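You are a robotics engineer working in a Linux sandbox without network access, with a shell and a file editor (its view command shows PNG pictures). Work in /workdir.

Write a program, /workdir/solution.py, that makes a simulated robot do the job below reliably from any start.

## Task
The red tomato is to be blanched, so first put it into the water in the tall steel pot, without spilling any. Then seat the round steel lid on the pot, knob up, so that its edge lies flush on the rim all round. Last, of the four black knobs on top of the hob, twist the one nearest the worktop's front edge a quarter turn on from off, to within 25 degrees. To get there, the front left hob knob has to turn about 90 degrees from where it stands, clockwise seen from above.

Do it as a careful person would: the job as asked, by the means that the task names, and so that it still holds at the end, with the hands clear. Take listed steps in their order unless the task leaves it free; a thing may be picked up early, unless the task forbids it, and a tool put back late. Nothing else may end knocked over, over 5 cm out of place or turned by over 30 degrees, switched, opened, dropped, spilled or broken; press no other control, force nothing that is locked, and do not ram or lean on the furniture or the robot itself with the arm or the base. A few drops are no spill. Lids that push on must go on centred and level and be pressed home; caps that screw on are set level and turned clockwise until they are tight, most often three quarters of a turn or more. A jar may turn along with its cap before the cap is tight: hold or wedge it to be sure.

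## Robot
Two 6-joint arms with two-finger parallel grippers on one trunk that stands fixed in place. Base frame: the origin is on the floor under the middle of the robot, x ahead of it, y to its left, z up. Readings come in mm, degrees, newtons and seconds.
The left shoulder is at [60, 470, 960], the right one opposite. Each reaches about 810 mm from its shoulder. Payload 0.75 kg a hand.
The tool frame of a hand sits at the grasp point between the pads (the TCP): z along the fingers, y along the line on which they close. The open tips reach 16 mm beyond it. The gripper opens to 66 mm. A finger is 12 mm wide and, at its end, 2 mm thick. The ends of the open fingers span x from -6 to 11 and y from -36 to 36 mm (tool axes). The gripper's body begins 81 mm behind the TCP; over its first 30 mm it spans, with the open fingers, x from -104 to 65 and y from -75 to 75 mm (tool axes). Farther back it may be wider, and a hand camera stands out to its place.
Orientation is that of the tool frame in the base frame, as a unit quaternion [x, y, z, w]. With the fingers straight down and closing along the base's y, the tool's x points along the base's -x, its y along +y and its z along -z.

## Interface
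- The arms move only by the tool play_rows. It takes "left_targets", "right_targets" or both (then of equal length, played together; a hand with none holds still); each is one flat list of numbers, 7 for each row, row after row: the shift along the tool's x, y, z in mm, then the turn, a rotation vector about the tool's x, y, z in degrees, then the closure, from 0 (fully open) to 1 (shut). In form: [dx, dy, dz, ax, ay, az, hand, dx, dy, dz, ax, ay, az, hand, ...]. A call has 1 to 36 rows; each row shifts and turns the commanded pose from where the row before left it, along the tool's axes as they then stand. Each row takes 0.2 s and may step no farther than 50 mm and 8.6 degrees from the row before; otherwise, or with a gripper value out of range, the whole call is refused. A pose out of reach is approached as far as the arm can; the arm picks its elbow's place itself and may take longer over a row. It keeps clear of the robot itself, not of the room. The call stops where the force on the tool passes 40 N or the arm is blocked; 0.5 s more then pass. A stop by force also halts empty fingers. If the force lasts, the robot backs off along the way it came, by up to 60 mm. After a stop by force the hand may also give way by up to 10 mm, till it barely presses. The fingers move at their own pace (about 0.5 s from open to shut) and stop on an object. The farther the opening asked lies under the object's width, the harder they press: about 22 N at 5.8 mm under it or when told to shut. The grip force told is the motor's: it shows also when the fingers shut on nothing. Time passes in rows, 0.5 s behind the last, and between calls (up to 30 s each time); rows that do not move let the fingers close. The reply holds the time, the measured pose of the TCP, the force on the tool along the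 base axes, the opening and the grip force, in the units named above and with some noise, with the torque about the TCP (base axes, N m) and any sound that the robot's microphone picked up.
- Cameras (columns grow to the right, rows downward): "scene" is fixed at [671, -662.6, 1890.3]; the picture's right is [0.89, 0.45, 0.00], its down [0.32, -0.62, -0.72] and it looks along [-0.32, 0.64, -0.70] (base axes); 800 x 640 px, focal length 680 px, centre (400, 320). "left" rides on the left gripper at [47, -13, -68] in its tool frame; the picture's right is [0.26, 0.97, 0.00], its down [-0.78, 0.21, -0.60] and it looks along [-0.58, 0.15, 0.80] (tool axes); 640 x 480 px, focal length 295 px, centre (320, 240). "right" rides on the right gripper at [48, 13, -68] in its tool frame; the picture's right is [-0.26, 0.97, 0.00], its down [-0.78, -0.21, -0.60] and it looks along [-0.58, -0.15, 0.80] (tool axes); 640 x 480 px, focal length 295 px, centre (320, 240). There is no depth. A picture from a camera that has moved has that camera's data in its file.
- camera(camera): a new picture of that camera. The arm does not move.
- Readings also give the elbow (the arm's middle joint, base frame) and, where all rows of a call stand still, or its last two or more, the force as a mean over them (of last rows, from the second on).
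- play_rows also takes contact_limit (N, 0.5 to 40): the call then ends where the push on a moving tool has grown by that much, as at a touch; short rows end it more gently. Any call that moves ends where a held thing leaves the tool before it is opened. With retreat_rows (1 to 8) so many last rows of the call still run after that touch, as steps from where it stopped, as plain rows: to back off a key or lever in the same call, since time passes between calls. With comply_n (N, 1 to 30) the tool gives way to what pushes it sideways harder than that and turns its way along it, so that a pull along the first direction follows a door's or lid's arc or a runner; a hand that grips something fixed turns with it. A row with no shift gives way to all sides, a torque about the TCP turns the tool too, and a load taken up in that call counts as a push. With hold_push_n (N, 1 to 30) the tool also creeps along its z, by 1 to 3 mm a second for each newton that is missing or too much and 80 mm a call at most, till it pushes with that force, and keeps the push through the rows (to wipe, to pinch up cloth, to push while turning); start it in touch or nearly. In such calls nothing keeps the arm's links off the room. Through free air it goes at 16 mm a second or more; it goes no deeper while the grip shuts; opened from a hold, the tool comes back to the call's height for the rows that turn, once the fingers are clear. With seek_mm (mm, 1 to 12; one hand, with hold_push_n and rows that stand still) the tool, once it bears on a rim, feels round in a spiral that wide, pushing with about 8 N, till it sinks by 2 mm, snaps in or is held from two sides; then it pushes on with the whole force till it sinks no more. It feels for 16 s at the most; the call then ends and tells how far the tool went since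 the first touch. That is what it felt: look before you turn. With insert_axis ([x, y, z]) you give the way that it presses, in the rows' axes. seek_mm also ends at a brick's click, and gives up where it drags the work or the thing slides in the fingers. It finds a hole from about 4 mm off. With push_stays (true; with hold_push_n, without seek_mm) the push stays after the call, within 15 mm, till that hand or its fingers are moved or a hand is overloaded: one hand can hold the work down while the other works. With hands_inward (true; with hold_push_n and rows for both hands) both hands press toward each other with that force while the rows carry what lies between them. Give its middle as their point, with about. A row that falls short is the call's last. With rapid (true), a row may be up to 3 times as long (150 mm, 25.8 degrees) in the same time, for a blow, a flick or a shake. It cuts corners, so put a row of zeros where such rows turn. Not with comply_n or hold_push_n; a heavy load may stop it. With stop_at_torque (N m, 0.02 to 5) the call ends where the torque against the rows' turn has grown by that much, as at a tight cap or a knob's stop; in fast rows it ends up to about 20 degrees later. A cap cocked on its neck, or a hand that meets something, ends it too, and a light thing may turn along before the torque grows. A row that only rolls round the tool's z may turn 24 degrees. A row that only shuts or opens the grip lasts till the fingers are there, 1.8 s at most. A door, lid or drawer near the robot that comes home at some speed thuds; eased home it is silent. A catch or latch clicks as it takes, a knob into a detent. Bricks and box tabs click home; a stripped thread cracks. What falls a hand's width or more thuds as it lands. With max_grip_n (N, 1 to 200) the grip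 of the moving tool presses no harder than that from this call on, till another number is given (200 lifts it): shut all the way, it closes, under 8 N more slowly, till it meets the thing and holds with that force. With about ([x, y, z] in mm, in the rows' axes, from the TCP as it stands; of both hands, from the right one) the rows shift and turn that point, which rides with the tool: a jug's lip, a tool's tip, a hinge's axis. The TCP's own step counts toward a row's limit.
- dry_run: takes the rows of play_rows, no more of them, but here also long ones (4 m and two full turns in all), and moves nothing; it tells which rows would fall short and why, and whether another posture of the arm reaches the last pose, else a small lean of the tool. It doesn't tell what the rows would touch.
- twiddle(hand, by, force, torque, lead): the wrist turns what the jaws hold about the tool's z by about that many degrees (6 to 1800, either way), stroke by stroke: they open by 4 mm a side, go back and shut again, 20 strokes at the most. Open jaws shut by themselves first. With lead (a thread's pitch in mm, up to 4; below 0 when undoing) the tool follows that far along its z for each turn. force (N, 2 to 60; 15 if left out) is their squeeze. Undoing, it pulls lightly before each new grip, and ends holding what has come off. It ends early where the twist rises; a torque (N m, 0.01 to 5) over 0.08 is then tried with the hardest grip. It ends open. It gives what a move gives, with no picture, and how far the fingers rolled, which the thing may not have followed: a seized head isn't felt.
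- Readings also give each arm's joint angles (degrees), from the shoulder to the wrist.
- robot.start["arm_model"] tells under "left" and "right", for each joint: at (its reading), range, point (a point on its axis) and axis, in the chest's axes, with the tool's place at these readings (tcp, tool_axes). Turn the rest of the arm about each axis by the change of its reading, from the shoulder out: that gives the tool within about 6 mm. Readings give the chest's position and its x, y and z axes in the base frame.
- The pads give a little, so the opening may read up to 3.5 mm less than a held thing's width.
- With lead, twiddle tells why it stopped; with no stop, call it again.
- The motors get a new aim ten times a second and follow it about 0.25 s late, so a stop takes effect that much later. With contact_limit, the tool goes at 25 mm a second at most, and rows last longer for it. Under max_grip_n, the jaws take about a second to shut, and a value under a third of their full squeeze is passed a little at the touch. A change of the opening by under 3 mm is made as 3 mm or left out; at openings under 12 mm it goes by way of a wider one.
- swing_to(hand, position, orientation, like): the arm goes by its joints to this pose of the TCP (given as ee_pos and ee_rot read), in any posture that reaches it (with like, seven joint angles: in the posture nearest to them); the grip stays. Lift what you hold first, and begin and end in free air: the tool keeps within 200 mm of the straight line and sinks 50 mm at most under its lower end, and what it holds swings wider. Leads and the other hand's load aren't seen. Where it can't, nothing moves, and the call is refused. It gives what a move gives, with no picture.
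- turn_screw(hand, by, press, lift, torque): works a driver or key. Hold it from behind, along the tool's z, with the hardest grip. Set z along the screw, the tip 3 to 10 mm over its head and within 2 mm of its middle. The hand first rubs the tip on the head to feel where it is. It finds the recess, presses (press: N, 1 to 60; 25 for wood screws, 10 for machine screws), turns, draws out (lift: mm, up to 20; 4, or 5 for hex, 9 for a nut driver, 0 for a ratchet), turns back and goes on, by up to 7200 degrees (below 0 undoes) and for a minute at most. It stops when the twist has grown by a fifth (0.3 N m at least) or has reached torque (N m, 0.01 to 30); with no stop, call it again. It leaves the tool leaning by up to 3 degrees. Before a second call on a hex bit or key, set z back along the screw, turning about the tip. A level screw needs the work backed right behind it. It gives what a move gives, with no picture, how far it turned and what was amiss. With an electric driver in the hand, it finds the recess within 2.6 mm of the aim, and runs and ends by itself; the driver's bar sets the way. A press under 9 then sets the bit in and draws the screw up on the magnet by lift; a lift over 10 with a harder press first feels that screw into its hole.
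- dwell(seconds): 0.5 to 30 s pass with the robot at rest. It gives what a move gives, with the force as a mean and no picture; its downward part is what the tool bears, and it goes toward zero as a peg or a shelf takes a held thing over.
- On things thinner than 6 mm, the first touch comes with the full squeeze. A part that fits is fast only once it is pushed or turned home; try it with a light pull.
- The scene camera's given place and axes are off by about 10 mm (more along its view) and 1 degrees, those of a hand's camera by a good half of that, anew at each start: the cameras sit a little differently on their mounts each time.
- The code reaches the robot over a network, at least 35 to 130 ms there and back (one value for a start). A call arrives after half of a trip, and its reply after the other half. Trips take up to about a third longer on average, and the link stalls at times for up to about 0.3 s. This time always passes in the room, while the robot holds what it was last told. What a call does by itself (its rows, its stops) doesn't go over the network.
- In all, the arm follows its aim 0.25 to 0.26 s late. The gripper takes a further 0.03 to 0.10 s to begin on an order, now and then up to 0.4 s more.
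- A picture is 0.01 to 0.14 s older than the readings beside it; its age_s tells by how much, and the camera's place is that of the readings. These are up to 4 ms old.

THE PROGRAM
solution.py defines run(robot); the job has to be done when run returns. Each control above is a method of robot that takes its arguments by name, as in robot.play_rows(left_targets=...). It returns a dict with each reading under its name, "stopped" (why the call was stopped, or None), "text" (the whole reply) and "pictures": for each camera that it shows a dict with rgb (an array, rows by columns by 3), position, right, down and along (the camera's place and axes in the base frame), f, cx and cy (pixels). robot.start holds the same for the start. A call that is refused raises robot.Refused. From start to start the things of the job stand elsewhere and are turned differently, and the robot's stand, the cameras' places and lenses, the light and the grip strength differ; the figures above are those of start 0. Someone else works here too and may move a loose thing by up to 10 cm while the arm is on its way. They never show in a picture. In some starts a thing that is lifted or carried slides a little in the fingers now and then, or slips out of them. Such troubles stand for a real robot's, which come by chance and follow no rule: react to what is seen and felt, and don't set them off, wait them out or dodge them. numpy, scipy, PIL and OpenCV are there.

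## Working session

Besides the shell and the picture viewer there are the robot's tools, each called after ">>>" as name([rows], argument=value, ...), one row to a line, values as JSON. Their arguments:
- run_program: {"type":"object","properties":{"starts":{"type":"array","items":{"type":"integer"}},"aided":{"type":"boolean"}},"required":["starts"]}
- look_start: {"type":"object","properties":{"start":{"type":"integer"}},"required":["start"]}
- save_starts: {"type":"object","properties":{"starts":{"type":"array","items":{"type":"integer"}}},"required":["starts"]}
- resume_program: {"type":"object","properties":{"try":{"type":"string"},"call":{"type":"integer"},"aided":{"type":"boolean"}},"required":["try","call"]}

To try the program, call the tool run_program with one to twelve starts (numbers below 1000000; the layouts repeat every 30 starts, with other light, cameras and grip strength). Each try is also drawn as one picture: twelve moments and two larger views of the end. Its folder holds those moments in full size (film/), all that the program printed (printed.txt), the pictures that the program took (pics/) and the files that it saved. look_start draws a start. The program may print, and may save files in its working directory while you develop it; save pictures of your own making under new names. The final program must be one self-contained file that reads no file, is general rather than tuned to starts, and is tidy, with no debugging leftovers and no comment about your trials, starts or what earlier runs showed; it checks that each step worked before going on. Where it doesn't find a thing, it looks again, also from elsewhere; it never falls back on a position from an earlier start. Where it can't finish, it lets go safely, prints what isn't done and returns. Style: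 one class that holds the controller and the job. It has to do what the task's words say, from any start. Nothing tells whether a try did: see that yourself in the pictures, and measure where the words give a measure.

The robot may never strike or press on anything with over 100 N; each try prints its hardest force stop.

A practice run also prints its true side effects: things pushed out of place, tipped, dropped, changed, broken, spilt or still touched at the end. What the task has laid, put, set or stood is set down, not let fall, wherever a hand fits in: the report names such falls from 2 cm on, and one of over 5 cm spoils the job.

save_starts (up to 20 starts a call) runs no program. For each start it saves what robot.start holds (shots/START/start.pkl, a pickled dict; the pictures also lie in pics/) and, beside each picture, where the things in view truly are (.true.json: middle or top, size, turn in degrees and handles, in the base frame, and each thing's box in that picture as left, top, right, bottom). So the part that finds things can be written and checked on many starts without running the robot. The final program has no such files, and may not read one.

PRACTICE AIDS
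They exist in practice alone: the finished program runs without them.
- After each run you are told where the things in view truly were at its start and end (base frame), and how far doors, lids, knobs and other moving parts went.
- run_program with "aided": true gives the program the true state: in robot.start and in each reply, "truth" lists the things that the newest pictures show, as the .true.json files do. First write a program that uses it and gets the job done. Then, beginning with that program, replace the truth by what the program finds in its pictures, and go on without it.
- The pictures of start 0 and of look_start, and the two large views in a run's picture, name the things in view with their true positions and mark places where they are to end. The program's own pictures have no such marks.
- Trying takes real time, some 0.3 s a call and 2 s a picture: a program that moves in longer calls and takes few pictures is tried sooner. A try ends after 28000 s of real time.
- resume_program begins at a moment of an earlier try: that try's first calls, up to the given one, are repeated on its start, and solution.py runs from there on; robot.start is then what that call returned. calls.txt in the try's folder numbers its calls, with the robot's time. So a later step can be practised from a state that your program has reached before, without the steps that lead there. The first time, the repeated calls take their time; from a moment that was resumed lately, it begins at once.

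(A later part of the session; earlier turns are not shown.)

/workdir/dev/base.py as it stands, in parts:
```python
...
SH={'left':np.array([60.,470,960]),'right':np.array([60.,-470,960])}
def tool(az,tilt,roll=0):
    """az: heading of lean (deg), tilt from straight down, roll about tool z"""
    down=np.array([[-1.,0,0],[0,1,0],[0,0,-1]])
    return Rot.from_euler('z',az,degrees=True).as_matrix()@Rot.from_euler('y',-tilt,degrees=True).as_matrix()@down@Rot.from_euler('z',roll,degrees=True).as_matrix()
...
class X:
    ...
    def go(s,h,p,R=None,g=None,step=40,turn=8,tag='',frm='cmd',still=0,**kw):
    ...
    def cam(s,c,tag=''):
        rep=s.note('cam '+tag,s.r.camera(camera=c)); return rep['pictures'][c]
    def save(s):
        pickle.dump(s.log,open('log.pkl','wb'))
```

View /workdir/dev/a.png

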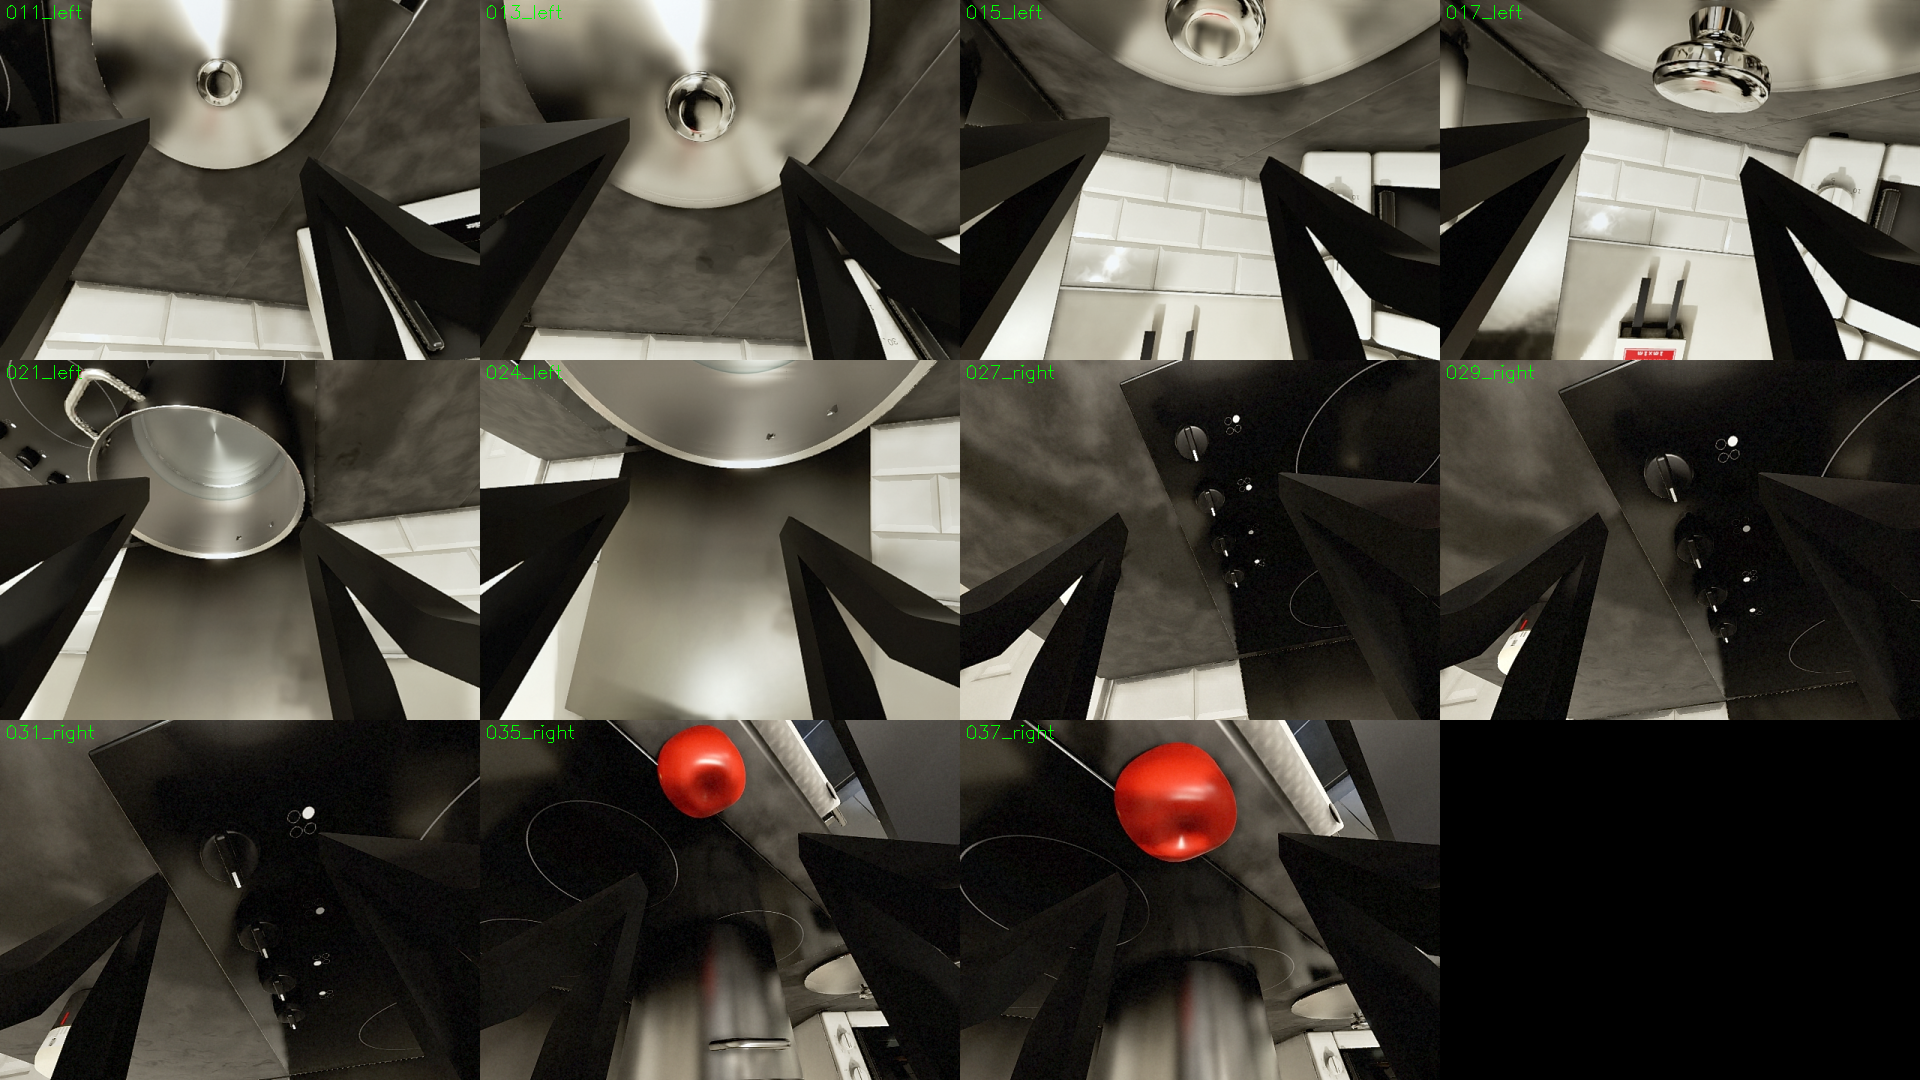

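```bash
cd /workdir; cat > dev/e2.py <<'E'
def run(robot):
    x=X(robot)
    rng=np.random.default_rng(0)
    h='left'
    def at(h,az,r,z,tl,roll=0,tag='sfm',daz=0):
        p=SH[h]+[r*np.cos(np.radians(az)),r*np.sin(np.radians(az)),0]; p[2]=z
        x.go(h,p,tool(az+daz,tl,roll),tag=tag,still=1); x.cam(h,tag)
    for a in [(0,250,1180,0),(5,300,1120,0),(10,330,1080,15),(0,350,1150,20),(-5,400,1200,20),(0,450,1150,30),(0,480,1080,10),(0,500,1100,35),(10,400,1060,45),(5,300,1060,45),(0,300,1150,10,40),(0,300,1150,10,-40),(0,350,1200,15,0,'sfm',30),(-15,330,1230,15),(-30,330,1240,15),(-45,350,1240,15),(-45,450,1240,30),(-55,500,1220,25),(-60,520,1180,20),(-62,560,1100,15),(-62,580,1050,20),(-55,640,1100,35),(-55,600,1220,45),(-30,450,1250,40),(0,350,1250,40)]:
        at(h,*a)
    for g in (0,0.3,0.6,1,0):
        x.go(h,[400,470,1220],tool(0,60),g=g,still=3,tag='fing'); x.cam(h,'fing')
    x.go(h,[300,470,1160],tool(0,0))
    h='right'
    for a in [(0,300,1150,0),(15,300,1100,0),(25,330,1150,10),(35,350,1180,10),(38,400,1100,0),(38,400,1100,0,60),(38,400,1100,0,-60),(38,400,1020,0),(30,480,1080,0),(30,550,1080,20),(45,500,1150,25),(55,450,1200,20),(40,350,1150,10,0,'sfm',-35)]:
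        at(h,*a)
    for g in (0,0.3,0.6,1,0):
        x.go(h,[400,-470,1220],tool(0,60),g=g,still=3,tag='fing'); x.cam(h,'fing')
    x.save()
E
cat dev/base.py dev/e2.py > solution.py
```

```text
(no output)
```

>>> run_program(starts=[3,33,20], aided=true)

```text
start 3: the program ran to its end; ended at 83 s after 97 calls; force stops 0; side effects: none; picture: runs/004_start3/film.png
truly, at the start (base frame, mm): tomato middle [294.0, -39.0, 955.0], turned -91.0 degrees; stock pot middle [524.0, 176.0, 1032.0], turned 24.0 degrees; stock pot lid middle [368.0, 498.0, 960.0], turned -2.0 degrees; front left hob knob middle [375.0, -218.0, 945.0], turned to 0.0 degrees (shut 0.0, open 165.0); dial middle [500.0, -400.0, 978.0], turned to 0.0 degrees (shut 0.0, open 355.0); kitchen timer middle [500.0, -400.0, 947.0], turned -90.0 degrees; lower microwave power dial middle [530.0, 730.0, 1110.0], turned to 180.0 degrees (shut 0.0, open 180.0); back left hob knob middle [437.0, -218.0, 945.0], turned to 0.0 degrees (shut 0.0, open 165.0); lower microwave timer dial middle [530.0, 730.0, 1028.0], turned to 0.0 degrees (shut 0.0, open 300.0); back right hob knob middle [499.0, -218.0, 945.0], turned to 0.0 degrees (shut 0.0, open 165.0); front right hob knob middle [561.0, -218.0, 945.0], turned to 0.0 degrees (shut 0.0, open 165.0); oven function dial middle [260.0, 197.0, 836.0], turned to 0.0 degrees (shut 0.0, open 180.0)
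truly, at the end (base frame, mm): tomato middle [294.0, -39.0, 955.0], turned -91.0 degrees; stock pot middle [524.0, 176.0, 1032.0], turned 24.0 degrees; stock pot lid middle [368.0, 498.0, 960.0], turned -2.0 degrees; front left hob knob middle [375.0, -218.0, 945.0], turned to 0.0 degrees (shut 0.0, open 165.0); dial middle [500.0, -400.0, 978.0], turned to 0.0 degrees (shut 0.0, open 355.0); lower microwave power dial middle [530.0, 730.0, 1110.0], turned to 180.0 degrees (shut 0.0, open 180.0); lower microwave timer dial middle [530.0, 730.0, 1028.0], turned to 0.0 degrees (shut 0.0, open 300.0); upper microwave timer dial middle [515.0, 759.0, 1280.0], turned to 0.0 degrees (shut 0.0, open 300.0); back left hob knob middle [437.0, -218.0, 945.0], turned to 0.0 degrees (shut 0.0, open 165.0); back right hob knob middle [499.0, -218.0, 945.0], turned to 0.0 degrees (shut 0.0, open 165.0); upper microwave power dial middle [515.0, 759.0, 1362.0], turned to 180.0 degrees (shut 0.0, open 180.0); front right hob knob middle [561.0, -218.0, 945.0], turned to 0.0 degrees (shut 0.0, open 165.0); oven function dial middle [260.0, 197.0, 836.0], turned to 0.0 degrees (shut 0.0, open 180.0)
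truly, parts that move: front left hob knob turns from 0 (shut) to 165 (open) degrees: 0 at the start, 0 to 0 on the way, 0 at the end; dial turns from 0 (shut) to 355 (open) degrees: 0 at the start, 0 to 0 on the way, 0 at the end; lower microwave power dial turns from 0 (shut) to 180 (open) degrees: 180 at the start, 180 to 180 on the way, 180 at the end; back left hob knob turns from 0 (shut) to 165 (open) degrees: 0 at the start, 0 to 0 on the way, 0 at the end; lower microwave timer dial turns from 0 (shut) to 300 (open) degrees: 0 at the start, 0 to 0 on the way, 0 at the end; back right hob knob turns from 0 (shut) to 165 (open) degrees: 0 at the start, 0 to 0 on the way, 0 at the end; front right hob knob turns from 0 (shut) to 165 (open) degrees: 0 at the start, 0 to 0 on the way, 0 at the end; oven function dial turns from 0 (shut) to 180 (open) degrees: 0 at the start, 0 to 0 on the way, 0 at the end
74 1100.  ] err [-1.7  -2.26 -2.9 ] rot err [-0.72 -0.01 -0.3 ] F [-10.4, -10.3, -7.5] open 66.0 0.0 q [38.2, 8.5, 0.0, 72.2, -0.6, 99.9, 0.3] None []
sfm right t 59.2 cmd [ 375.2  -223.74 1100.  ] err [-0.2  -0.16 -0.2 ] rot err [-0.52 -0.25  0.1 ] F [-7.6, -6.8, -4.4] open 66.0 0.0 q [38.3, 8.8, 0.0, 71.2, -0.6, 100.2, 60.1] None []
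sfm right t 63.0 cmd [ 375.2  -223.74 1100.  ] err [-0.    0.04 -0.5 ] rot err [-0.4  -0.11 -0.13] F [-7.6, -7.4, -6.4] open 66.0 0.1 q [38.2, 8.9, 0.0, 71.1, -0.4, 100.2, -59.8] None []
sfm right t 65.4 cmd [ 375.2  -223.74 1020.  ] err [-0.2   0.14 -3.  ] rot err [-0.84  0.32  0.17] F [5.4, 4.0, 6.1] open 66.0 0.1 q [38.3, 8.7, 0.0, 87.1, -0.5, 85.0, 0.1] None []
sfm right t 66.9 cmd [ 475.69 -230.   1080.  ] err [-2.99  1.4   1.  ] rot err [-0.39  0.13  0.13] F [-20.3, -11.3, -12.5] open 66.0 0.0 q [30.4, 27.3, 0.0, 46.9, -0.3, 106.1, 0.2] None []
sfm right t 68.5 cmd [ 536.31 -195.   1080.  ] err [-2.21  0.8   1.  ] rot err [-0.64  0.16  0.02] F [5.4, 3.0, 8.4] open 66.0 0.0 q [30.4, 27.2, 0.0, 49.3, -0.6, 84.0, 0.2] None []
sfm right t 70.3 cmd [ 413.55 -116.45 1150.  ] err [  2.95   1.35 -19.3 ] rot err [-1.96  1.47 -0.11] F [1.6, 1.9, -7.1] open 66.0 0.1 q [45.0, 15.5, 0.0, 58.6, -0.4, 83.3, 0.0] None []
sfm right t 71.7 cmd [ 318.11 -101.38 1200.  ] err [  4.49   3.68 -19.7 ] rot err [-2.02  0.94 -0.33] F [2.5, 1.0, -8.0] open 66.0 0.0 q [55.0, 13.0, 0.0, 51.0, -0.5, 98.3, 0.1] None []
sfm right t 73.9 cmd [ 328.12 -245.02 1150.  ] err [ 3.58  5.12 -8.9 ] rot err [-1.08  0.65  0.43] F [9.9, 10.7, 7.3] open 66.0 0.0 q [43.9, -3.3, 0.0, 78.8, -6.6, 97.8, 37.1] None []
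fing right t 76.6 cmd [ 400. -470. 1220.] err [ 2.4  3.8 -4.4] rot err [-0.1   0.92 -0.06] F [8.6, 3.0, 9.1] open 66.0 0.1 q [1.4, -34.1, 0.0, 109.4, -1.9, 45.7, 1.9] None []
fing right t 78.2 cmd [ 400. -470. 1220.] err [ 2.3  3.5 -4.6] rot err [-0.1   0.77 -0.06] F [7.6, 2.6, 5.1] open 46.1 0.0 q [1.2, -34.2, 0.0, 109.5, -1.6, 45.6, 1.7] None []
fing right t 79.8 cmd [ 400. -470. 1220.] err [ 2.2  3.5 -4.7] rot err [0.   0.77 0.  ] F [7.7, -0.3, 5.1] open 25.9 0.0 q [1.2, -34.2, 0.0, 109.5, -1.5, 45.6, 1.7] None []
fing right t 81.4 cmd [ 400. -470. 1220.] err [ 2.1  3.5 -4.8] rot err [0.   0.77 0.  ] F [6.6, -0.8, 5.2] open 0.0 19.2 q [1.2, -34.3, 0.0, 109.5, -1.5, 45.6, 1.7] None []
fing right t 83.2 cmd [ 400. -470. 1220.] err [ 1.9  3.5 -4.9] rot err [0.   0.77 0.  ] F [7.7, 0.9, 5.8] open 65.8 0.0 q [1.2, -34.3, 0.0, 109.6, -1.5, 45.6, 1.7] None []

start 33: the program ran to its end; ended at 83 s after 97 calls; force stops 0; side effects: none; picture: runs/004_start33/film.png
truly, at the start (base frame, mm): tomato middle [294.0, -39.0, 955.0], turned -91.0 degrees; stock pot middle [524.0, 176.0, 1032.0], turned 24.0 degrees; stock pot lid middle [368.0, 498.0, 960.0], turned -2.0 degrees; front left hob knob middle [375.0, -218.0, 945.0], turned to 0.0 degrees (shut 0.0, open 165.0); dial middle [500.0, -400.0, 978.0], turned to 0.0 degrees (shut 0.0, open 355.0); kitchen timer middle [500.0, -400.0, 947.0], turned -90.0 degrees; lower microwave power dial middle [530.0, 730.0, 1110.0], turned to 180.0 degrees (shut 0.0, open 180.0); back left hob knob middle [437.0, -218.0, 945.0], turned to 0.0 degrees (shut 0.0, open 165.0); lower microwave timer dial middle [530.0, 730.0, 1028.0], turned to 0.0 degrees (shut 0.0, open 300.0); upper microwave timer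 dial middle [515.0, 759.0, 1280.0], turned to 0.0 degrees (shut 0.0, open 300.0); back right hob knob middle [499.0, -218.0, 945.0], turned to 0.0 degrees (shut 0.0, open 165.0); upper microwave power dial middle [515.0, 759.0, 1362.0], turned to 180.0 degrees (shut 0.0, open 180.0); front right hob knob middle [561.0, -218.0, 945.0], turned to 0.0 degrees (shut 0.0, open 165.0)
truly, at the end (base frame, mm): tomato middle [294.0, -39.0, 955.0], turned -91.0 degrees; stock pot middle [524.0, 176.0, 1032.0], turned 24.0 degrees; stock pot lid middle [368.0, 498.0, 960.0], turned -2.0 degrees; front left hob knob middle [375.0, -218.0, 945.0], turned to 0.0 degrees (shut 0.0, open 165.0); dial middle [500.0, -400.0, 978.0], turned to 0.0 degrees (shut 0.0, open 355.0); lower microwave power dial middle [530.0, 730.0, 1110.0], turned to 180.0 degrees (shut 0.0, open 180.0); lower microwave timer dial middle [530.0, 730.0, 1028.0], turned to 0.0 degrees (shut 0.0, open 300.0); upper microwave timer dial middle [515.0, 759.0, 1280.0], turned to 0.0 degrees (shut 0.0, open 300.0); back left hob knob middle [437.0, -218.0, 945.0], turned to 0.0 degrees (shut 0.0, open 165.0); back right hob knob middle [499.0, -218.0, 945.0], turned to 0.0 degrees (shut 0.0, open 165.0); upper microwave power dial middle [515.0, 759.0, 1362.0], turned to 180.0 degrees (shut 0.0, open 180.0); front right hob knob middle [561.0, -218.0, 945.0], turned to 0.0 degrees (shut 0.0, open 165.0)
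truly, parts that move: front left hob knob turns from 0 (shut) to 165 (open) degrees: 0 at the start, 0 to 0 on the way, 0 at the end; dial turns from 0 (shut) to 355 (open) degrees: 0 at the start, 0 to 0 on the way, 0 at the end; lower microwave power dial turns from 0 (shut) to 180 (open) degrees: 180 at the start, 180 to 180 on the way, 180 at the end; back left hob knob turns from 0 (shut) to 165 (open) degrees: 0 at the start, 0 to 0 on the way, 0 at the end; lower microwave timer dial turns from 0 (shut) to 300 (open) degrees: 0 at the start, 0 to 0 on the way, 0 at the end; upper microwave timer dial turns from 0 (shut) to 300 (open) degrees: 0 at the start, 0 to 0 on the way, 0 at the end; back right hob knob turns from 0 (shut) to 165 (open) degrees: 0 at the start, 0 to 0 on the way, 0 at the end; upper microwave power dial turns from 0 (shut) to 180 (open) degrees: 180 at the start, 180 to 180 on the way, 180 at the end
.74 1100.  ] err [-1.1  -1.76 -0.3 ] rot err [-0.8   0.21 -0.44] F [-11.0, -9.7, -6.6] open 66.0 0.1 q [38.2, 8.8, 0.0, 71.2, -0.5, 100.6, 0.4] None []
sfm right t 58.9 cmd [ 375.2  -223.74 1100.  ] err [-0.5  -1.06 -0.4 ] rot err [-0.7   0.02  0.1 ] F [-4.6, -3.7, -1.4] open 66.0 0.1 q [38.2, 8.9, 0.0, 71.2, -0.5, 100.4, 60.0] None []
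sfm right t 62.7 cmd [ 375.2  -223.74 1100.  ] err [-0.2   0.24 -0.2 ] rot err [-0.41  0.05 -0.13] F [-5.3, -3.7, -4.2] open 66.0 0.1 q [38.2, 9.0, 0.0, 70.9, -0.4, 100.4, -59.8] None []
sfm right t 65.1 cmd [ 375.2  -223.74 1020.  ] err [ 1.1   0.14 -1.7 ] rot err [-0.91  0.17  0.17] F [4.8, 3.0, 4.7] open 66.0 0.0 q [38.2, 8.8, 0.0, 86.8, -0.6, 85.1, 0.0] None []
sfm right t 66.6 cmd [ 475.69 -230.   1080.  ] err [-0.39  0.2  -1.2 ] rot err [-0.44 -0.12  0.02] F [-19.5, -11.6, -12.1] open 66.0 0.0 q [30.2, 27.4, 0.0, 47.3, -0.4, 105.5, 0.0] None []
sfm right t 68.0 cmd [ 536.31 -195.   1080.  ] err [ 0.09  0.8  -1.8 ] rot err [-0.43  0.22  0.06] F [6.4, 5.0, 8.5] open 66.0 0.1 q [30.2, 27.5, 0.0, 49.5, -0.3, 83.5, 0.0] None []
sfm right t 69.9 cmd [ 413.55 -116.45 1150.  ] err [  4.85   4.55 -19.3 ] rot err [-2.13  1.52 -0.02] F [2.5, 0.8, -7.5] open 66.0 0.1 q [45.2, 16.6, 0.0, 57.0, -0.6, 84.0, 0.1] None []
sfm right t 71.3 cmd [ 318.11 -101.38 1200.  ] err [  4.29   4.78 -15.4 ] rot err [-2.17  0.84  0.  ] F [0.8, 0.4, -7.7] open 66.0 0.1 q [55.2, 13.8, 0.0, 48.9, -0.6, 99.6, -0.2] None []
sfm right t 73.5 cmd [ 328.12 -245.02 1150.  ] err [ 3.88  7.22 -7.4 ] rot err [-1.17  0.41  0.31] F [9.9, 11.2, 6.8] open 66.0 0.0 q [44.2, -3.1, 0.0, 78.3, -6.8, 98.0, 37.4] None []
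fing right t 76.1 cmd [ 400. -470. 1220.] err [ 3.1  1.5 -3.7] rot err [-0.16  0.92  0.04] F [8.6, 2.0, 9.0] open 66.0 0.0 q [0.5, -34.0, 0.0, 109.0, -0.6, 46.0, 0.6] None []
fing right t 77.7 cmd [ 400. -470. 1220.] err [ 3.   1.3 -3.9] rot err [0.2  1.02 0.11] F [7.9, 1.9, 7.4] open 46.0 0.0 q [0.2, -34.0, 0.0, 109.1, -0.1, 46.0, 0.2] None []
fing right t 79.3 cmd [ 400. -470. 1220.] err [ 2.8  1.3 -4. ] rot err [0.1  1.02 0.06] F [6.7, 1.2, 4.6] open 26.0 0.1 q [0.2, -34.0, 0.0, 109.1, -0.1, 45.9, 0.2] None []
fing right t 81.0 cmd [ 400. -470. 1220.] err [ 2.7  1.2 -4. ] rot err [0.1  1.02 0.06] F [6.5, 0.5, 5.6] open 0.0 25.8 q [0.2, -34.0, 0.0, 109.2, -0.1, 45.9, 0.1] None []
fing right t 82.8 cmd [ 400. -470. 1220.] err [ 2.6  1.1 -4.1] rot err [-0.06  1.02  0.1 ] F [7.4, 0.0, 5.3] open 65.8 0.0 q [0.2, -34.1, 0.0, 109.2, -0.1, 45.9, 0.0] None []

start 20: the program ran to its end; ended at 88 s after 97 calls; force stops 0; side effects: none; picture: runs/004_start20/film.png
truly, at the start (base frame, mm): tomato middle [294.0, -39.0, 955.0], turned -91.0 degrees; stock pot middle [533.0, 191.0, 1032.0], turned -172.0 degrees; stock pot lid middle [441.0, 514.0, 960.0], turned -14.0 degrees; front left hob knob middle [375.0, -218.0, 945.0], turned to 0.0 degrees (shut 0.0, open 165.0); dial middle [500.0, -400.0, 978.0], turned to 0.0 degrees (shut 0.0, open 355.0); kitchen timer middle [500.0, -400.0, 947.0], turned -90.0 degrees; back left hob knob middle [437.0, -218.0, 945.0], turned to 0.0 degrees (shut 0.0, open 165.0); back right hob knob middle [499.0, -218.0, 945.0], turned to 0.0 degrees (shut 0.0, open 165.0); front right hob knob middle [561.0, -218.0, 945.0], turned to 0.0 degrees (shut 0.0, open 165.0)
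truly, at the end (base frame, mm): tomato middle [294.0, -39.0, 955.0], turned -91.0 degrees; stock pot middle [533.0, 191.0, 1032.0], turned -172.0 degrees; stock pot lid middle [375.0, 506.0, 960.0], turned -14.0 degrees; front left hob knob middle [375.0, -218.0, 945.0], turned to 0.0 degrees (shut 0.0, open 165.0); dial middle [500.0, -400.0, 978.0], turned to 0.0 degrees (shut 0.0, open 355.0); kitchen timer middle [500.0, -400.0, 947.0], turned -90.0 degrees; lower microwave power dial middle [530.0, 730.0, 1110.0], turned to 180.0 degrees (shut 0.0, open 180.0); lower microwave timer dial middle [530.0, 730.0, 1028.0], turned to 0.0 degrees (shut 0.0, open 300.0); back left hob knob middle [437.0, -218.0, 945.0], turned to 0.0 degrees (shut 0.0, open 165.0); upper microwave timer dial middle [515.0, 759.0, 1280.0], turned to 0.0 degrees (shut 0.0, open 300.0); back right hob knob middle [499.0, -218.0, 945.0], turned to 0.0 degrees (shut 0.0, open 165.0); front right hob knob middle [561.0, -218.0, 945.0], turned to 0.0 degrees (shut 0.0, open 165.0)
truly, parts that move: front left hob knob turns from 0 (shut) to 165 (open) degrees: 0 at the start, 0 to 0 on the way, 0 at the end; dial turns from 0 (shut) to 355 (open) degrees: 0 at the start, 0 to 0 on the way, 0 at the end; back left hob knob turns from 0 (shut) to 165 (open) degrees: 0 at the start, 0 to 0 on the way, 0 at the end; back right hob knob turns from 0 (shut) to 165 (open) degrees: 0 at the start, 0 to 0 on the way, 0 at the end; front right hob knob turns from 0 (shut) to 165 (open) degrees: 0 at the start, 0 to 0 on the way, 0 at the end; lower microwave door turns from 0 (shut) to 100 (open) degrees: 0 at the start, 0 to 0 on the way, 0 at the end; lower microwave power dial turns from 0 (shut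) to 180 (open) degrees: 180 at the start, 180 to 180 on the way, 180 at the end; lower microwave timer dial turns from 0 (shut) to 300 (open) degrees: 0 at the start, 0 to 0 on the way, 0 at the end
  ] err [-2.3  -3.06 -0.6 ] rot err [-0.47 -0.04 -0.19] F [-10.9, -10.1, -6.4] open 66.1 0.1 q [38.1, 8.2, 0.0, 72.0, -0.4, 100.1, 0.1] None []
sfm right t 62.2 cmd [ 375.2  -223.74 1100.  ] err [-0.5  -0.26 -0.8 ] rot err [-0.49 -0.14  0.21] F [-2.2, -1.8, 0.8] open 66.1 0.1 q [38.2, 8.8, 0.0, 71.3, -0.4, 100.1, 60.0] None []
sfm right t 66.1 cmd [ 375.2  -223.74 1100.  ] err [-0.4   0.04 -0.6 ] rot err [-0.48 -0.03 -0.13] F [-9.0, -7.9, -7.7] open 66.1 0.1 q [38.3, 8.8, 0.0, 71.2, -0.5, 100.2, -59.7] None []
sfm right t 68.6 cmd [ 375.2  -223.74 1020.  ] err [ 0.4   0.44 -1.1 ] rot err [-0.65  0.14  0.43] F [5.8, 5.6, 5.9] open 66.1 0.1 q [38.2, 8.6, 0.0, 86.9, -0.4, 85.0, -0.2] None []
sfm right t 70.1 cmd [ 475.69 -230.   1080.  ] err [-0.69  1.2  -0.4 ] rot err [-0.36  0.02  0.16] F [-20.8, -11.6, -13.1] open 66.1 0.0 q [30.3, 27.6, 0.0, 46.7, -0.3, 105.9, -0.1] None []
sfm right t 71.6 cmd [ 536.31 -195.   1080.  ] err [-0.41  0.6  -0.1 ] rot err [-0.44  0.2   0.2 ] F [6.1, 3.2, 9.2] open 66.1 0.0 q [30.2, 27.5, 0.0, 49.1, -0.3, 83.9, -0.1] None []
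sfm right t 73.5 cmd [ 413.55 -116.45 1150.  ] err [  4.65   5.85 -18.8 ] rot err [-2.02  1.33 -0.14] F [13.1, 12.0, 6.7] open 66.1 0.1 q [45.3, 16.6, 0.0, 56.9, -0.6, 83.8, 0.2] None []
sfm right t 75.1 cmd [ 318.11 -101.38 1200.  ] err [  5.99   5.78 -17.6 ] rot err [-2.1   0.75 -0.11] F [1.7, 0.6, -8.7] open 66.1 0.1 q [55.0, 13.8, 0.0, 49.4, -0.6, 99.0, -0.2] None []
sfm right t 77.4 cmd [ 328.12 -245.02 1150.  ] err [ 2.78  6.02 -7.4 ] rot err [-1.06  0.53  0.32] F [11.8, 11.4, 7.9] open 66.1 0.1 q [44.2, -3.3, 0.0, 78.6, -6.7, 98.0, 37.4] None []
fing right t 80.1 cmd [ 400. -470. 1220.] err [ 3.8  1.4 -4.3] rot err [0.   1.02 0.  ] F [9.0, 2.1, 9.5] open 66.1 0.1 q [0.5, -33.8, 0.0, 109.1, -0.6, 45.8, 0.7] None []
fing right t 81.6 cmd [ 400. -470. 1220.] err [ 3.7  1.1 -4.4] rot err [0.   1.02 0.  ] F [8.7, 2.9, 6.2] open 46.0 0.0 q [0.4, -33.8, 0.0, 109.1, -0.5, 45.8, 0.5] None []
fing right t 83.3 cmd [ 400. -470. 1220.] err [ 3.6  1.  -4.5] rot err [-0.1   1.02 -0.06] F [7.6, -2.2, 5.0] open 25.8 0.1 q [0.4, -33.9, 0.0, 109.2, -0.5, 45.7, 0.5] None []
fing right t 85.0 cmd [ 400. -470. 1220.] err [ 3.4  1.  -4.6] rot err [-0.1   1.02 -0.06] F [7.6, -1.6, 6.4] open 0.0 26.3 q [0.4, -33.9, 0.0, 109.2, -0.5, 45.7, 0.5] None []
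fing right t 87.3 cmd [ 400. -470. 1220.] err [ 3.3  1.2 -4.6] rot err [0.   1.02 0.  ] F [-1.2, 1.9, -2.6] open 65.7 0.0 q [0.4, -33.9, 0.0, 109.2, -0.5, 45.8, 0.6] None []
```

```bash
cd /workdir; cat > dev/sfm.py <<'E'
import pickle,sys,numpy as np,cv2
from scipy.spatial.transform import Rotation as Rot
from scipy.optimize import least_squares
from scipy.sparse import lil_matrix
np.set_printoptions(precision=2,suppress=True,linewidth=200)
def load(run):
    log=pickle.load(open(f'runs/{run}/log.pkl','rb')); V=[]
    for tag,rep in log:
        for c,p in (rep.get('pictures') or {}).items():
            if c=='scene' or rep[c+'_opening']<65: continue
            V.append(dict(cam=c,tag=tag,rgb=p['rgb'],C=np.array(p['position']),R=np.array([p['right'],p['down'],p['along']]).T,q=np.array(rep[c+'_joint angles']),F=rep[c+'_wrist_force'],pos=np.array(rep[c+'_ee_pos']),rot=rep[c+'_ee_rot'],f=p['f']))
    return V,log
def tracks(V):
    sift=cv2.SIFT_create(3000,contrastThreshold=0.02); cl=cv2.createCLAHE(2.0,(6,6))
    masks={}
    for c in('left','right'):
        g=np.array([cv2.cvtColor(v['rgb'],cv2.COLOR_RGB2GRAY) for v in V if v['cam']==c]).astype(float)
        m=np.ones((480,640),np.uint8)*255
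        if c=='left': polys=[[(0,150),(230,130),(235,200),(60,480),(0,480)],[(385,185),(440,185),(640,310),(640,480),(420,480)]]
        else: polys=[[(640,130),(405,125),(400,200),(560,480),(640,480)],[(245,190),(190,185),(0,295),(0,480),(200,480)]]
        for p in polys: cv2.fillPoly(m,[np.array(p)],0)
        masks[c]=m
    for v in V:
        g=cv2.cvtColor(v['rgb'],cv2.COLOR_RGB2GRAY); g=cl.apply(cv2.GaussianBlur(g,(0,0),0.8))
        k,d=sift.detectAndCompute(g,masks[v['cam']]); v['k']=np.array([x.pt for x in k])-0.25+0.5; d=np.sqrt(d/d.sum(1,keepdims=True)); v['d']=d.astype(np.float32)
    par={}
    def find(a):
        while par.setdefault(a,a)!=a: a=par[a]
        return a
    bf=cv2.BFMatcher(); K=np.array([[295.2,0,320],[0,295.2,240],[0,0,1]])
    for i in range(len(V)):
        for j in range(i):
            m=[a for a,b in bf.knnMatch(V[i]['d'],V[j]['d'],k=2) if a.distance<0.72*b.distance]
            if len(m)<15: continue
            a=V[i]['k'][[x.queryIdx for x in m]]; b=V[j]['k'][[x.trainIdx for x in m]]
            E,inl=cv2.findEssentialMat(a,b,K,cv2.USAC_MAGSAC,0.999,1.0)
            if inl is None or inl.sum()<14: continue
            for x,ok in zip(m,inl.ravel()):
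                if ok: par[find((i,x.queryIdx))]=find((j,x.trainIdx))
    T={}
    for a in list(par): T.setdefault(find(a),[]).append(a)
    T=[t for t in T.values() if len(t)>=3 and len({a for a,b in t})==len(t)]
    return T
def tri(V,t):
    A=np.zeros((3,3));b=np.zeros(3)
    for i,k in t:
        v=V[i]; d=v['R']@np.r_[(v['k'][k]-[320,240])/295.2,1]; d/=np.linalg.norm(d); P=np.eye(3)-np.outer(d,d); A+=P;b+=P@v['C']
    return np.linalg.solve(A+1e-9*np.eye(3),b),np.linalg.eigvalsh(A)[0]
def ba(V,T):
    X=[];TT=[]
    for t in T:
        p,c=tri(V,t)
        if c>0.01 and all(100<(V[i]['R'].T@(p-V[i]['C']))[2]<2000 for i,k in t): X.append(p);TT.append(t)
    X=np.array(X); ci=np.array([i for t in TT for i,k in t]); pi=np.array([n for n,t in enumerate(TT) for _ in t]); uv=np.array([V[i]['k'][k] for t in TT for i,k in t])
    C=np.array([v['C'] for v in V]);R=np.array([v['R'] for v in V]);C0=C.copy();R0=R.copy();n=len(V)
    for it,s in enumerate([30,20,15,10,8,6,4,3,2,2,1.5,1,1,1,.7,.7,.7,.7,.7,.7,.7,.7]):
        d=X[pi]-C[ci]; c=np.einsum('nji,nj->ni',R[ci],d); r=295.2*c[:,:2]/c[:,2:]+[320,240]-uv
        w=1/(1+(r**2).sum(1)/s**2)**2*(c[:,2]>20)
        Jc=np.zeros((len(c),2,3));Jc[:,0,0]=Jc[:,1,1]=295.2/c[:,2];Jc[:,:,2]=-295.2*c[:,:2]/c[:,2:]**2
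        JX=Jc@R[ci].transpose(0,2,1); S=np.cross(d[:,None,:],np.eye(3)[None]).transpose(0,2,1)
        JP=np.concatenate([-JX,JX@S],2)
        Hxx=np.zeros((len(X),3,3));np.add.at(Hxx,pi,w[:,None,None]*JX.transpose(0,2,1)@JX);Hxx+=1e-4*np.eye(3)
        gx=np.zeros((len(X),3));np.add.at(gx,pi,w[:,None]*np.einsum('nki,nk->ni',JX,r))
        Hp=np.zeros((n,6,6));np.add.at(Hp,ci,w[:,None,None]*JP.transpose(0,2,1)@JP);gp=np.zeros((n,6));np.add.at(gp,ci,w[:,None]*np.einsum('nki,nk->ni',JP,r))
        W=np.zeros((len(X),n,6,3));np.add.at(W,(pi,ci),w[:,None,None]*JP.transpose(0,2,1)@JX);W=W.reshape(len(X),n*6,3)
        pr=np.array([1/30**2]*3+[1/0.3**2]*3)
        e=np.c_[C-C0,Rot.from_matrix(R@R0.transpose(0,2,1)).as_rotvec()]
        H=np.zeros((6*n,6*n))
        for i in range(n):H[6*i:6*i+6,6*i:6*i+6]=Hp[i]+np.diag(pr)
        Hi=np.linalg.inv(Hxx);WH=W@Hi
        H-=WH.transpose(1,0,2).reshape(6*n,-1)@W.transpose(1,0,2).reshape(6*n,-1).T
        g=(gp+pr*e).ravel()-np.einsum('pij,pj->i',WH,gx)
        dp=-np.linalg.solve(H,g); X-=np.einsum('pij,pj->pi',Hi,gx+np.einsum('pij,i->pj',W,dp)); dp=dp.reshape(n,6)
        C=C+dp[:,:3];R=Rot.from_rotvec(dp[:,3:]).as_matrix()@R
    good=np.linalg.norm(r,axis=1)<1.2
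    print('pts',len(X),'obs',good.sum(),len(good),'rms',np.sqrt((r[good]**2).mean()),'per cam',np.bincount(ci[good],minlength=n))
    for i,v in enumerate(V): v['Ct']=C[i];v['Rt']=R[i];v['n']=(ci[good]==i).sum()
    return X,ci[good],pi[good],uv[good]
if __name__=='__main__':
    for run in sys.argv[1:]:
        V,log=load(run);T=tracks(V);out=ba(V,T)
        for v in V: v.pop('d')
        pickle.dump((V,out,log[0][1]['arm_model']),open(f'dev/sfm_{run}.pkl','wb'))
E
time python3 dev/sfm.py 004_start3 004_start33 004_start20
cat > dev/z.py <<'E'
import pickle,numpy as np,sys
from scipy.spatial.transform import Rotation as Rot
np.set_printoptions(precision=1,suppress=True,linewidth=200)
V,(X,ci,pi,uv),am=pickle.load(open('dev/sfm_004_start3.pkl','rb'))
cnt=np.bincount(pi,minlength=len(X)); Y=X[(cnt>=4)&(abs(X[:,2]-930)<60)&(X[:,0]>270)&(X[:,0]<820)]
A=np.c_[Y[:,:2]-[400,0],np.ones(len(Y))];w=np.ones(len(Y))
for s in (20,10,5,3,2,2): c=np.linalg.lstsq(A*w[:,None],Y[:,2]*w,rcond=None)[0]; w=1/(1+((A@c-Y[:,2])/s)**2)
print(np.degrees(c[:2]),c[2],(w>.5).sum(),len(w))
for v in V: print(v['cam'][0],v['n'],v['q'],v['Ct']-v['C'],np.degrees(Rot.from_matrix(v['Rt']@v['R'].T).as_rotvec()))
E
python3 dev/z.py
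```

```text
Traceback (most recent call last):
  File "/workdir/dev/sfm.py", line 81, in <module>
    V,log=load(run);T=tracks(V);out=ba(V,T)
          ~~~~^^^^^
  File "/workdir/dev/sfm.py", line 10, in load
    if c=='scene' or rep[c+'_opening']<65: continue
                     ~~~^^^^^^^^^^^^^^
KeyError: 'left_opening'

real	0m0.669s
user	0m0.642s
sys	0m0.126s
Traceback (most recent call last):
  File "/workdir/dev/z.py", line 4, in <module>
    V,(X,ci,pi,uv),am=pickle.load(open('dev/sfm_004_start3.pkl','rb'))
                                  ~~~~^^^^^^^^^^^^^^^^^^^^^^^^^^^^^^^
FileNotFoundError: [Errno 2] No such file or directory: 'dev/sfm_004_start3.pkl'
```

```bash
cd /workdir; python3 - <<'E'
import pickle
log=pickle.load(open('runs/004_start3/log.pkl','rb'))
print(log[2][0],{k:(v if k not in('pictures','truth') else '...') for k,v in log[2][1].items()})
print(log[1][1].keys())
E
sed -i 's/    for tag,rep in log:/    last={}\n    for tag,rep in log:\n        rep={**last,"pictures":None,**rep}; last=rep/' dev/sfm.py; time python3 dev/sfm.py 004_start3 004_start33 004_start20; python3 dev/z.py
```

```text
cam sfm {'stopped': None, 'text': 'taken', 'taken': '', 'truth': '...', 'pictures': '...'}
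dict_keys(['stopped', 'text', 'clock', 'left_ee_pos', 'left_ee_rot', 'left_wrist_force', 'left_torque', 'left_opening', 'left_grasp_force', 'left_joint angles', 'left_elbow', 'right_ee_pos', 'right_ee_rot', 'right_wrist_force', 'right_torque', 'right_opening', 'right_grasp_force', 'right_joint angles', 'right_elbow', "left joints allow a turn about the tool's z of", 'chest position', 'chest axes', 'truth', 'pictures'])
pts 297 obs 1071 1258 rms 0.261577986710248 per cam [ 4 81 85 55 30 46 49 32 15 19 26 21 40 40 43 41  9 18 27 26 33 22 12 22 37  2 54 44 44  1 11 11  7 11 15  2  6  2  0  0  0  8 11  9]
pts 255 obs 850 1043 rms 0.27273987630067914 per cam [ 1 70 60 41 33 44 40 19 11 17 11  7 31 25 30 28 15  7 11 17 26 11 14 19 23  2 65 57 58  1  1 14  8 11  5  4  1  1  0  1  0  3  3  4]
pts 329 obs 1343 1503 rms 0.2630065898108978 per cam [  7 107  98  72  39  88  63  39  30  24  15  21  49  44  51  48   0  28  37  43  31  27  12  46  54   0  78  58  63   5   5  11   7   9   4   6   6   4   0   0   0   5   3   6]
[-0.4 -1.1] 941.626384006564 11 82
r 4 [  0.  -19.3   0.   90.7   0.  108.8  -0.2] [-0.6 -0.9 -0.9] [ 0.  -3.5 -0.4]
l 81 [  0.1 -19.2   0.   90.8  -0.1 108.9   0.1] [0.9 2.  2.6] [0.6 0.7 1.6]
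l 85 [  0.  -17.    0.   84.5   0.1 112.4   0.1] [1.3 2.9 2.2] [0.4 0.8 1.8]
l 55 [ -4.8 -10.6   0.   89.5   0.2 100.8  -0.1] [-0.1 -1.5  2.2] [0.7 1.2 1.1]
l 30 [ -9.9 -14.    0.  102.9   0.1  77.3  -0.2] [-2.2 -4.2  0.9] [0.4 1.5 0.1]
l 46 [ -0.2 -13.5   0.   89.9   0.1  83.5  -0.1] [0.6 0.1 2.7] [0.1 0.8 0.9]
l 49 [ 5.1  0.1  0.  64.7  0.  95.3  0.2] [1.9 3.9 4.9] [-0.6  0.7  1.7]
l 32 [ 0.7  0.2  0.  77.9 -0.3 72.5  0.3] [-0.4 -2.9  1.5] [-0.1  0.6  0.8]
l 15 [ 0.3 18.   0.  62.1  0.  89.9  0.3] [-1.1 -6.7  1.1] [0.2 0.6 1. ]
l 19 [ 0.1  6.8  0.  82.5  0.2 57.4  0. ] [ -0.6 -11.8   0.5] [0.2 0.5 0.4]
l 26 [ -9.6 -16.    0.  119.2  -0.2  33.1   0.3] [-4.  -7.8  2.8] [-0.6  1.4 -2. ]
l 21 [ -5.5 -37.3   0.  133.8   0.5  38.8  -0.8] [-0.5 -6.7  1.4] [-0.4  0.8 -1.1]
l 40 [  0.  -16.1   0.   90.4   0.   95.5 -39.9] [3.3 0.1 5. ] [0.5 1.  1.4]
l 40 [  0.2 -15.7   0.   89.8   0.   96.   39.8] [-2.1  0.5  2.6] [0.2 0.6 1.3]
l 43 [  4.9  -5.2   0.   69.9  -8.5 102.6  32.5] [-0.3  2.6  4.7] [-0.3  0.2  2. ]
l 41 [ 15.2  -5.8   0.   65.4  -0.5 106.9   0.3] [2.9 7.  7.6] [-0.7  0.1  2.1]
l 9 [ 30.   -5.8   0.   61.6  -0.4 109.2   0.2] [ -4.6  12.9 -54.8] [ 1.8 -5.1  1.4]
l 18 [ 45.8  -1.4   0.   56.2  -0.8 110.5   0.5] [-0.  -1.9 -2.4] [ 2.  -0.5  3.9]
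l 27 [45.9  8.5  0.  47.8 -0.9 94.7  0.5] [ 3.1 -0.9 -0.8] [1.8 0.1 3.5]
l 26 [ 55.4  29.5   0.   16.9  -1.1 109.3   0.3] [ 2.2 -3.1 -2.5] [1.6 0.3 4.1]
l 33 [ 60.1  34.4   0.   15.9  -1.  109.9   0.1] [ 2.6 -4.1 -0.8] [ 1.2 -0.2  3.9]
l 22 [ 62.   43.    0.   17.1  -0.7 105.5   0.1] [ 0.5 -1.4  2.5] [ 1.7 -0.6  3.2]
l 12 [62.  36.6  0.  43.8 -0.9 82.3  0.2] [0.  4.2 5.5] [ 1.5 -0.2  1.5]
l 22 [54.9 45.6  0.  18.3 -0.6 82.  -0.3] [-0.7 -1.1 -0.7] [1.9 0.1 2.8]
l 37 [55.1 39.2  0.  11.8 -0.7 86.1 -0.3] [ 1.8 -1.5 -0.5] [1.  0.1 3.4]
l 2 [29.8  0.6  0.  63.   0.  77.4 -0.1] [-3.9 -3.7  6.5] [-0.8 -1.6  2. ]
l 54 [ -1.3 -18.6   0.   81.2   1.1  77.7  -1.2] [2.  6.8 0.8] [-0.9  0.7  1.4]
l 44 [ -1.  -34.5   0.  109.7   1.2  45.5  -1.4] [ 2.3 -0.   4.8] [-0.7  0.9  0.4]
l 44 [ -1.1 -34.7   0.  109.9   1.3  45.2  -1.4] [1.6 1.2 4.4] [-0.7  0.9  0.2]
r 1 [  0.   -9.5   0.   82.5   0.  107.3  -0.2] [ 1.5 -0.1  0.3] [ 0.2 -2.6 -1.5]
r 11 [15.3 -9.9  0.  93.9 -0.2 97.2  0.5] [ 4.1 12.3  7.6] [-1.4 -0.9 -2. ]
r 11 [ 24.8 -10.    0.   85.5  -0.2  96.    0. ] [ 5.6 20.5  8.1] [-1.5 -0.4 -1.7]
r 7 [ 35.1  -4.8   0.   72.9  -0.5 101.8   0.3] [ 3.2 25.2  1.9] [-1.2 -0.6 -1.6]
r 11 [38.2  8.5  0.  72.2 -0.6 99.9  0.3] [-22.3 -43.2 -20.7] [13.5 -7.   1.7]
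r 15 [ 38.3   8.8   0.   71.2  -0.6 100.2  60.1] [-3.4 -7.9  2.7] [ 4.4 -1.1 -1.1]
r 2 [ 38.2   8.9   0.   71.1  -0.4 100.2 -59.8] [-1.1  0.3  3.2] [ 4.4  1.1 -2.6]
r 6 [38.3  8.7  0.  87.1 -0.5 85.   0.1] [ -7.6 -16.4  -8.6] [10.1 -1.4 -2.3]
r 2 [ 30.4  27.3   0.   46.9  -0.3 106.1   0.2] [-10.4   1.    2. ] [ 1.6 12.6  0.7]
r 0 [30.4 27.2  0.  49.3 -0.6 84.   0.2] [0. 0. 0.] [-0.  0.  0.]
r 0 [45.  15.5  0.  58.6 -0.4 83.3  0. ] [0. 0. 0.] [ 0. -0.  0.]
r 0 [55.  13.   0.  51.  -0.5 98.3  0.1] [0. 0. 0.] [ 0. -0. -0.]
r 8 [43.9 -3.3  0.  78.8 -6.6 97.8 37.1] [ 2.7 13.5 -0.7] [ 0.6 -0.1 -1.5]
r 11 [  1.4 -34.1   0.  109.4  -1.9  45.7   1.9] [3.5 5.  5.3] [ 2.3 -1.8 -1.3]
r 9 [  1.2 -34.3   0.  109.6  -1.5  45.6   1.7] [2.8 4.8 2.2] [ 2.3 -2.1 -1.2]
real	0m17.899s
user	0m24.618s
sys	0m2.160s
```

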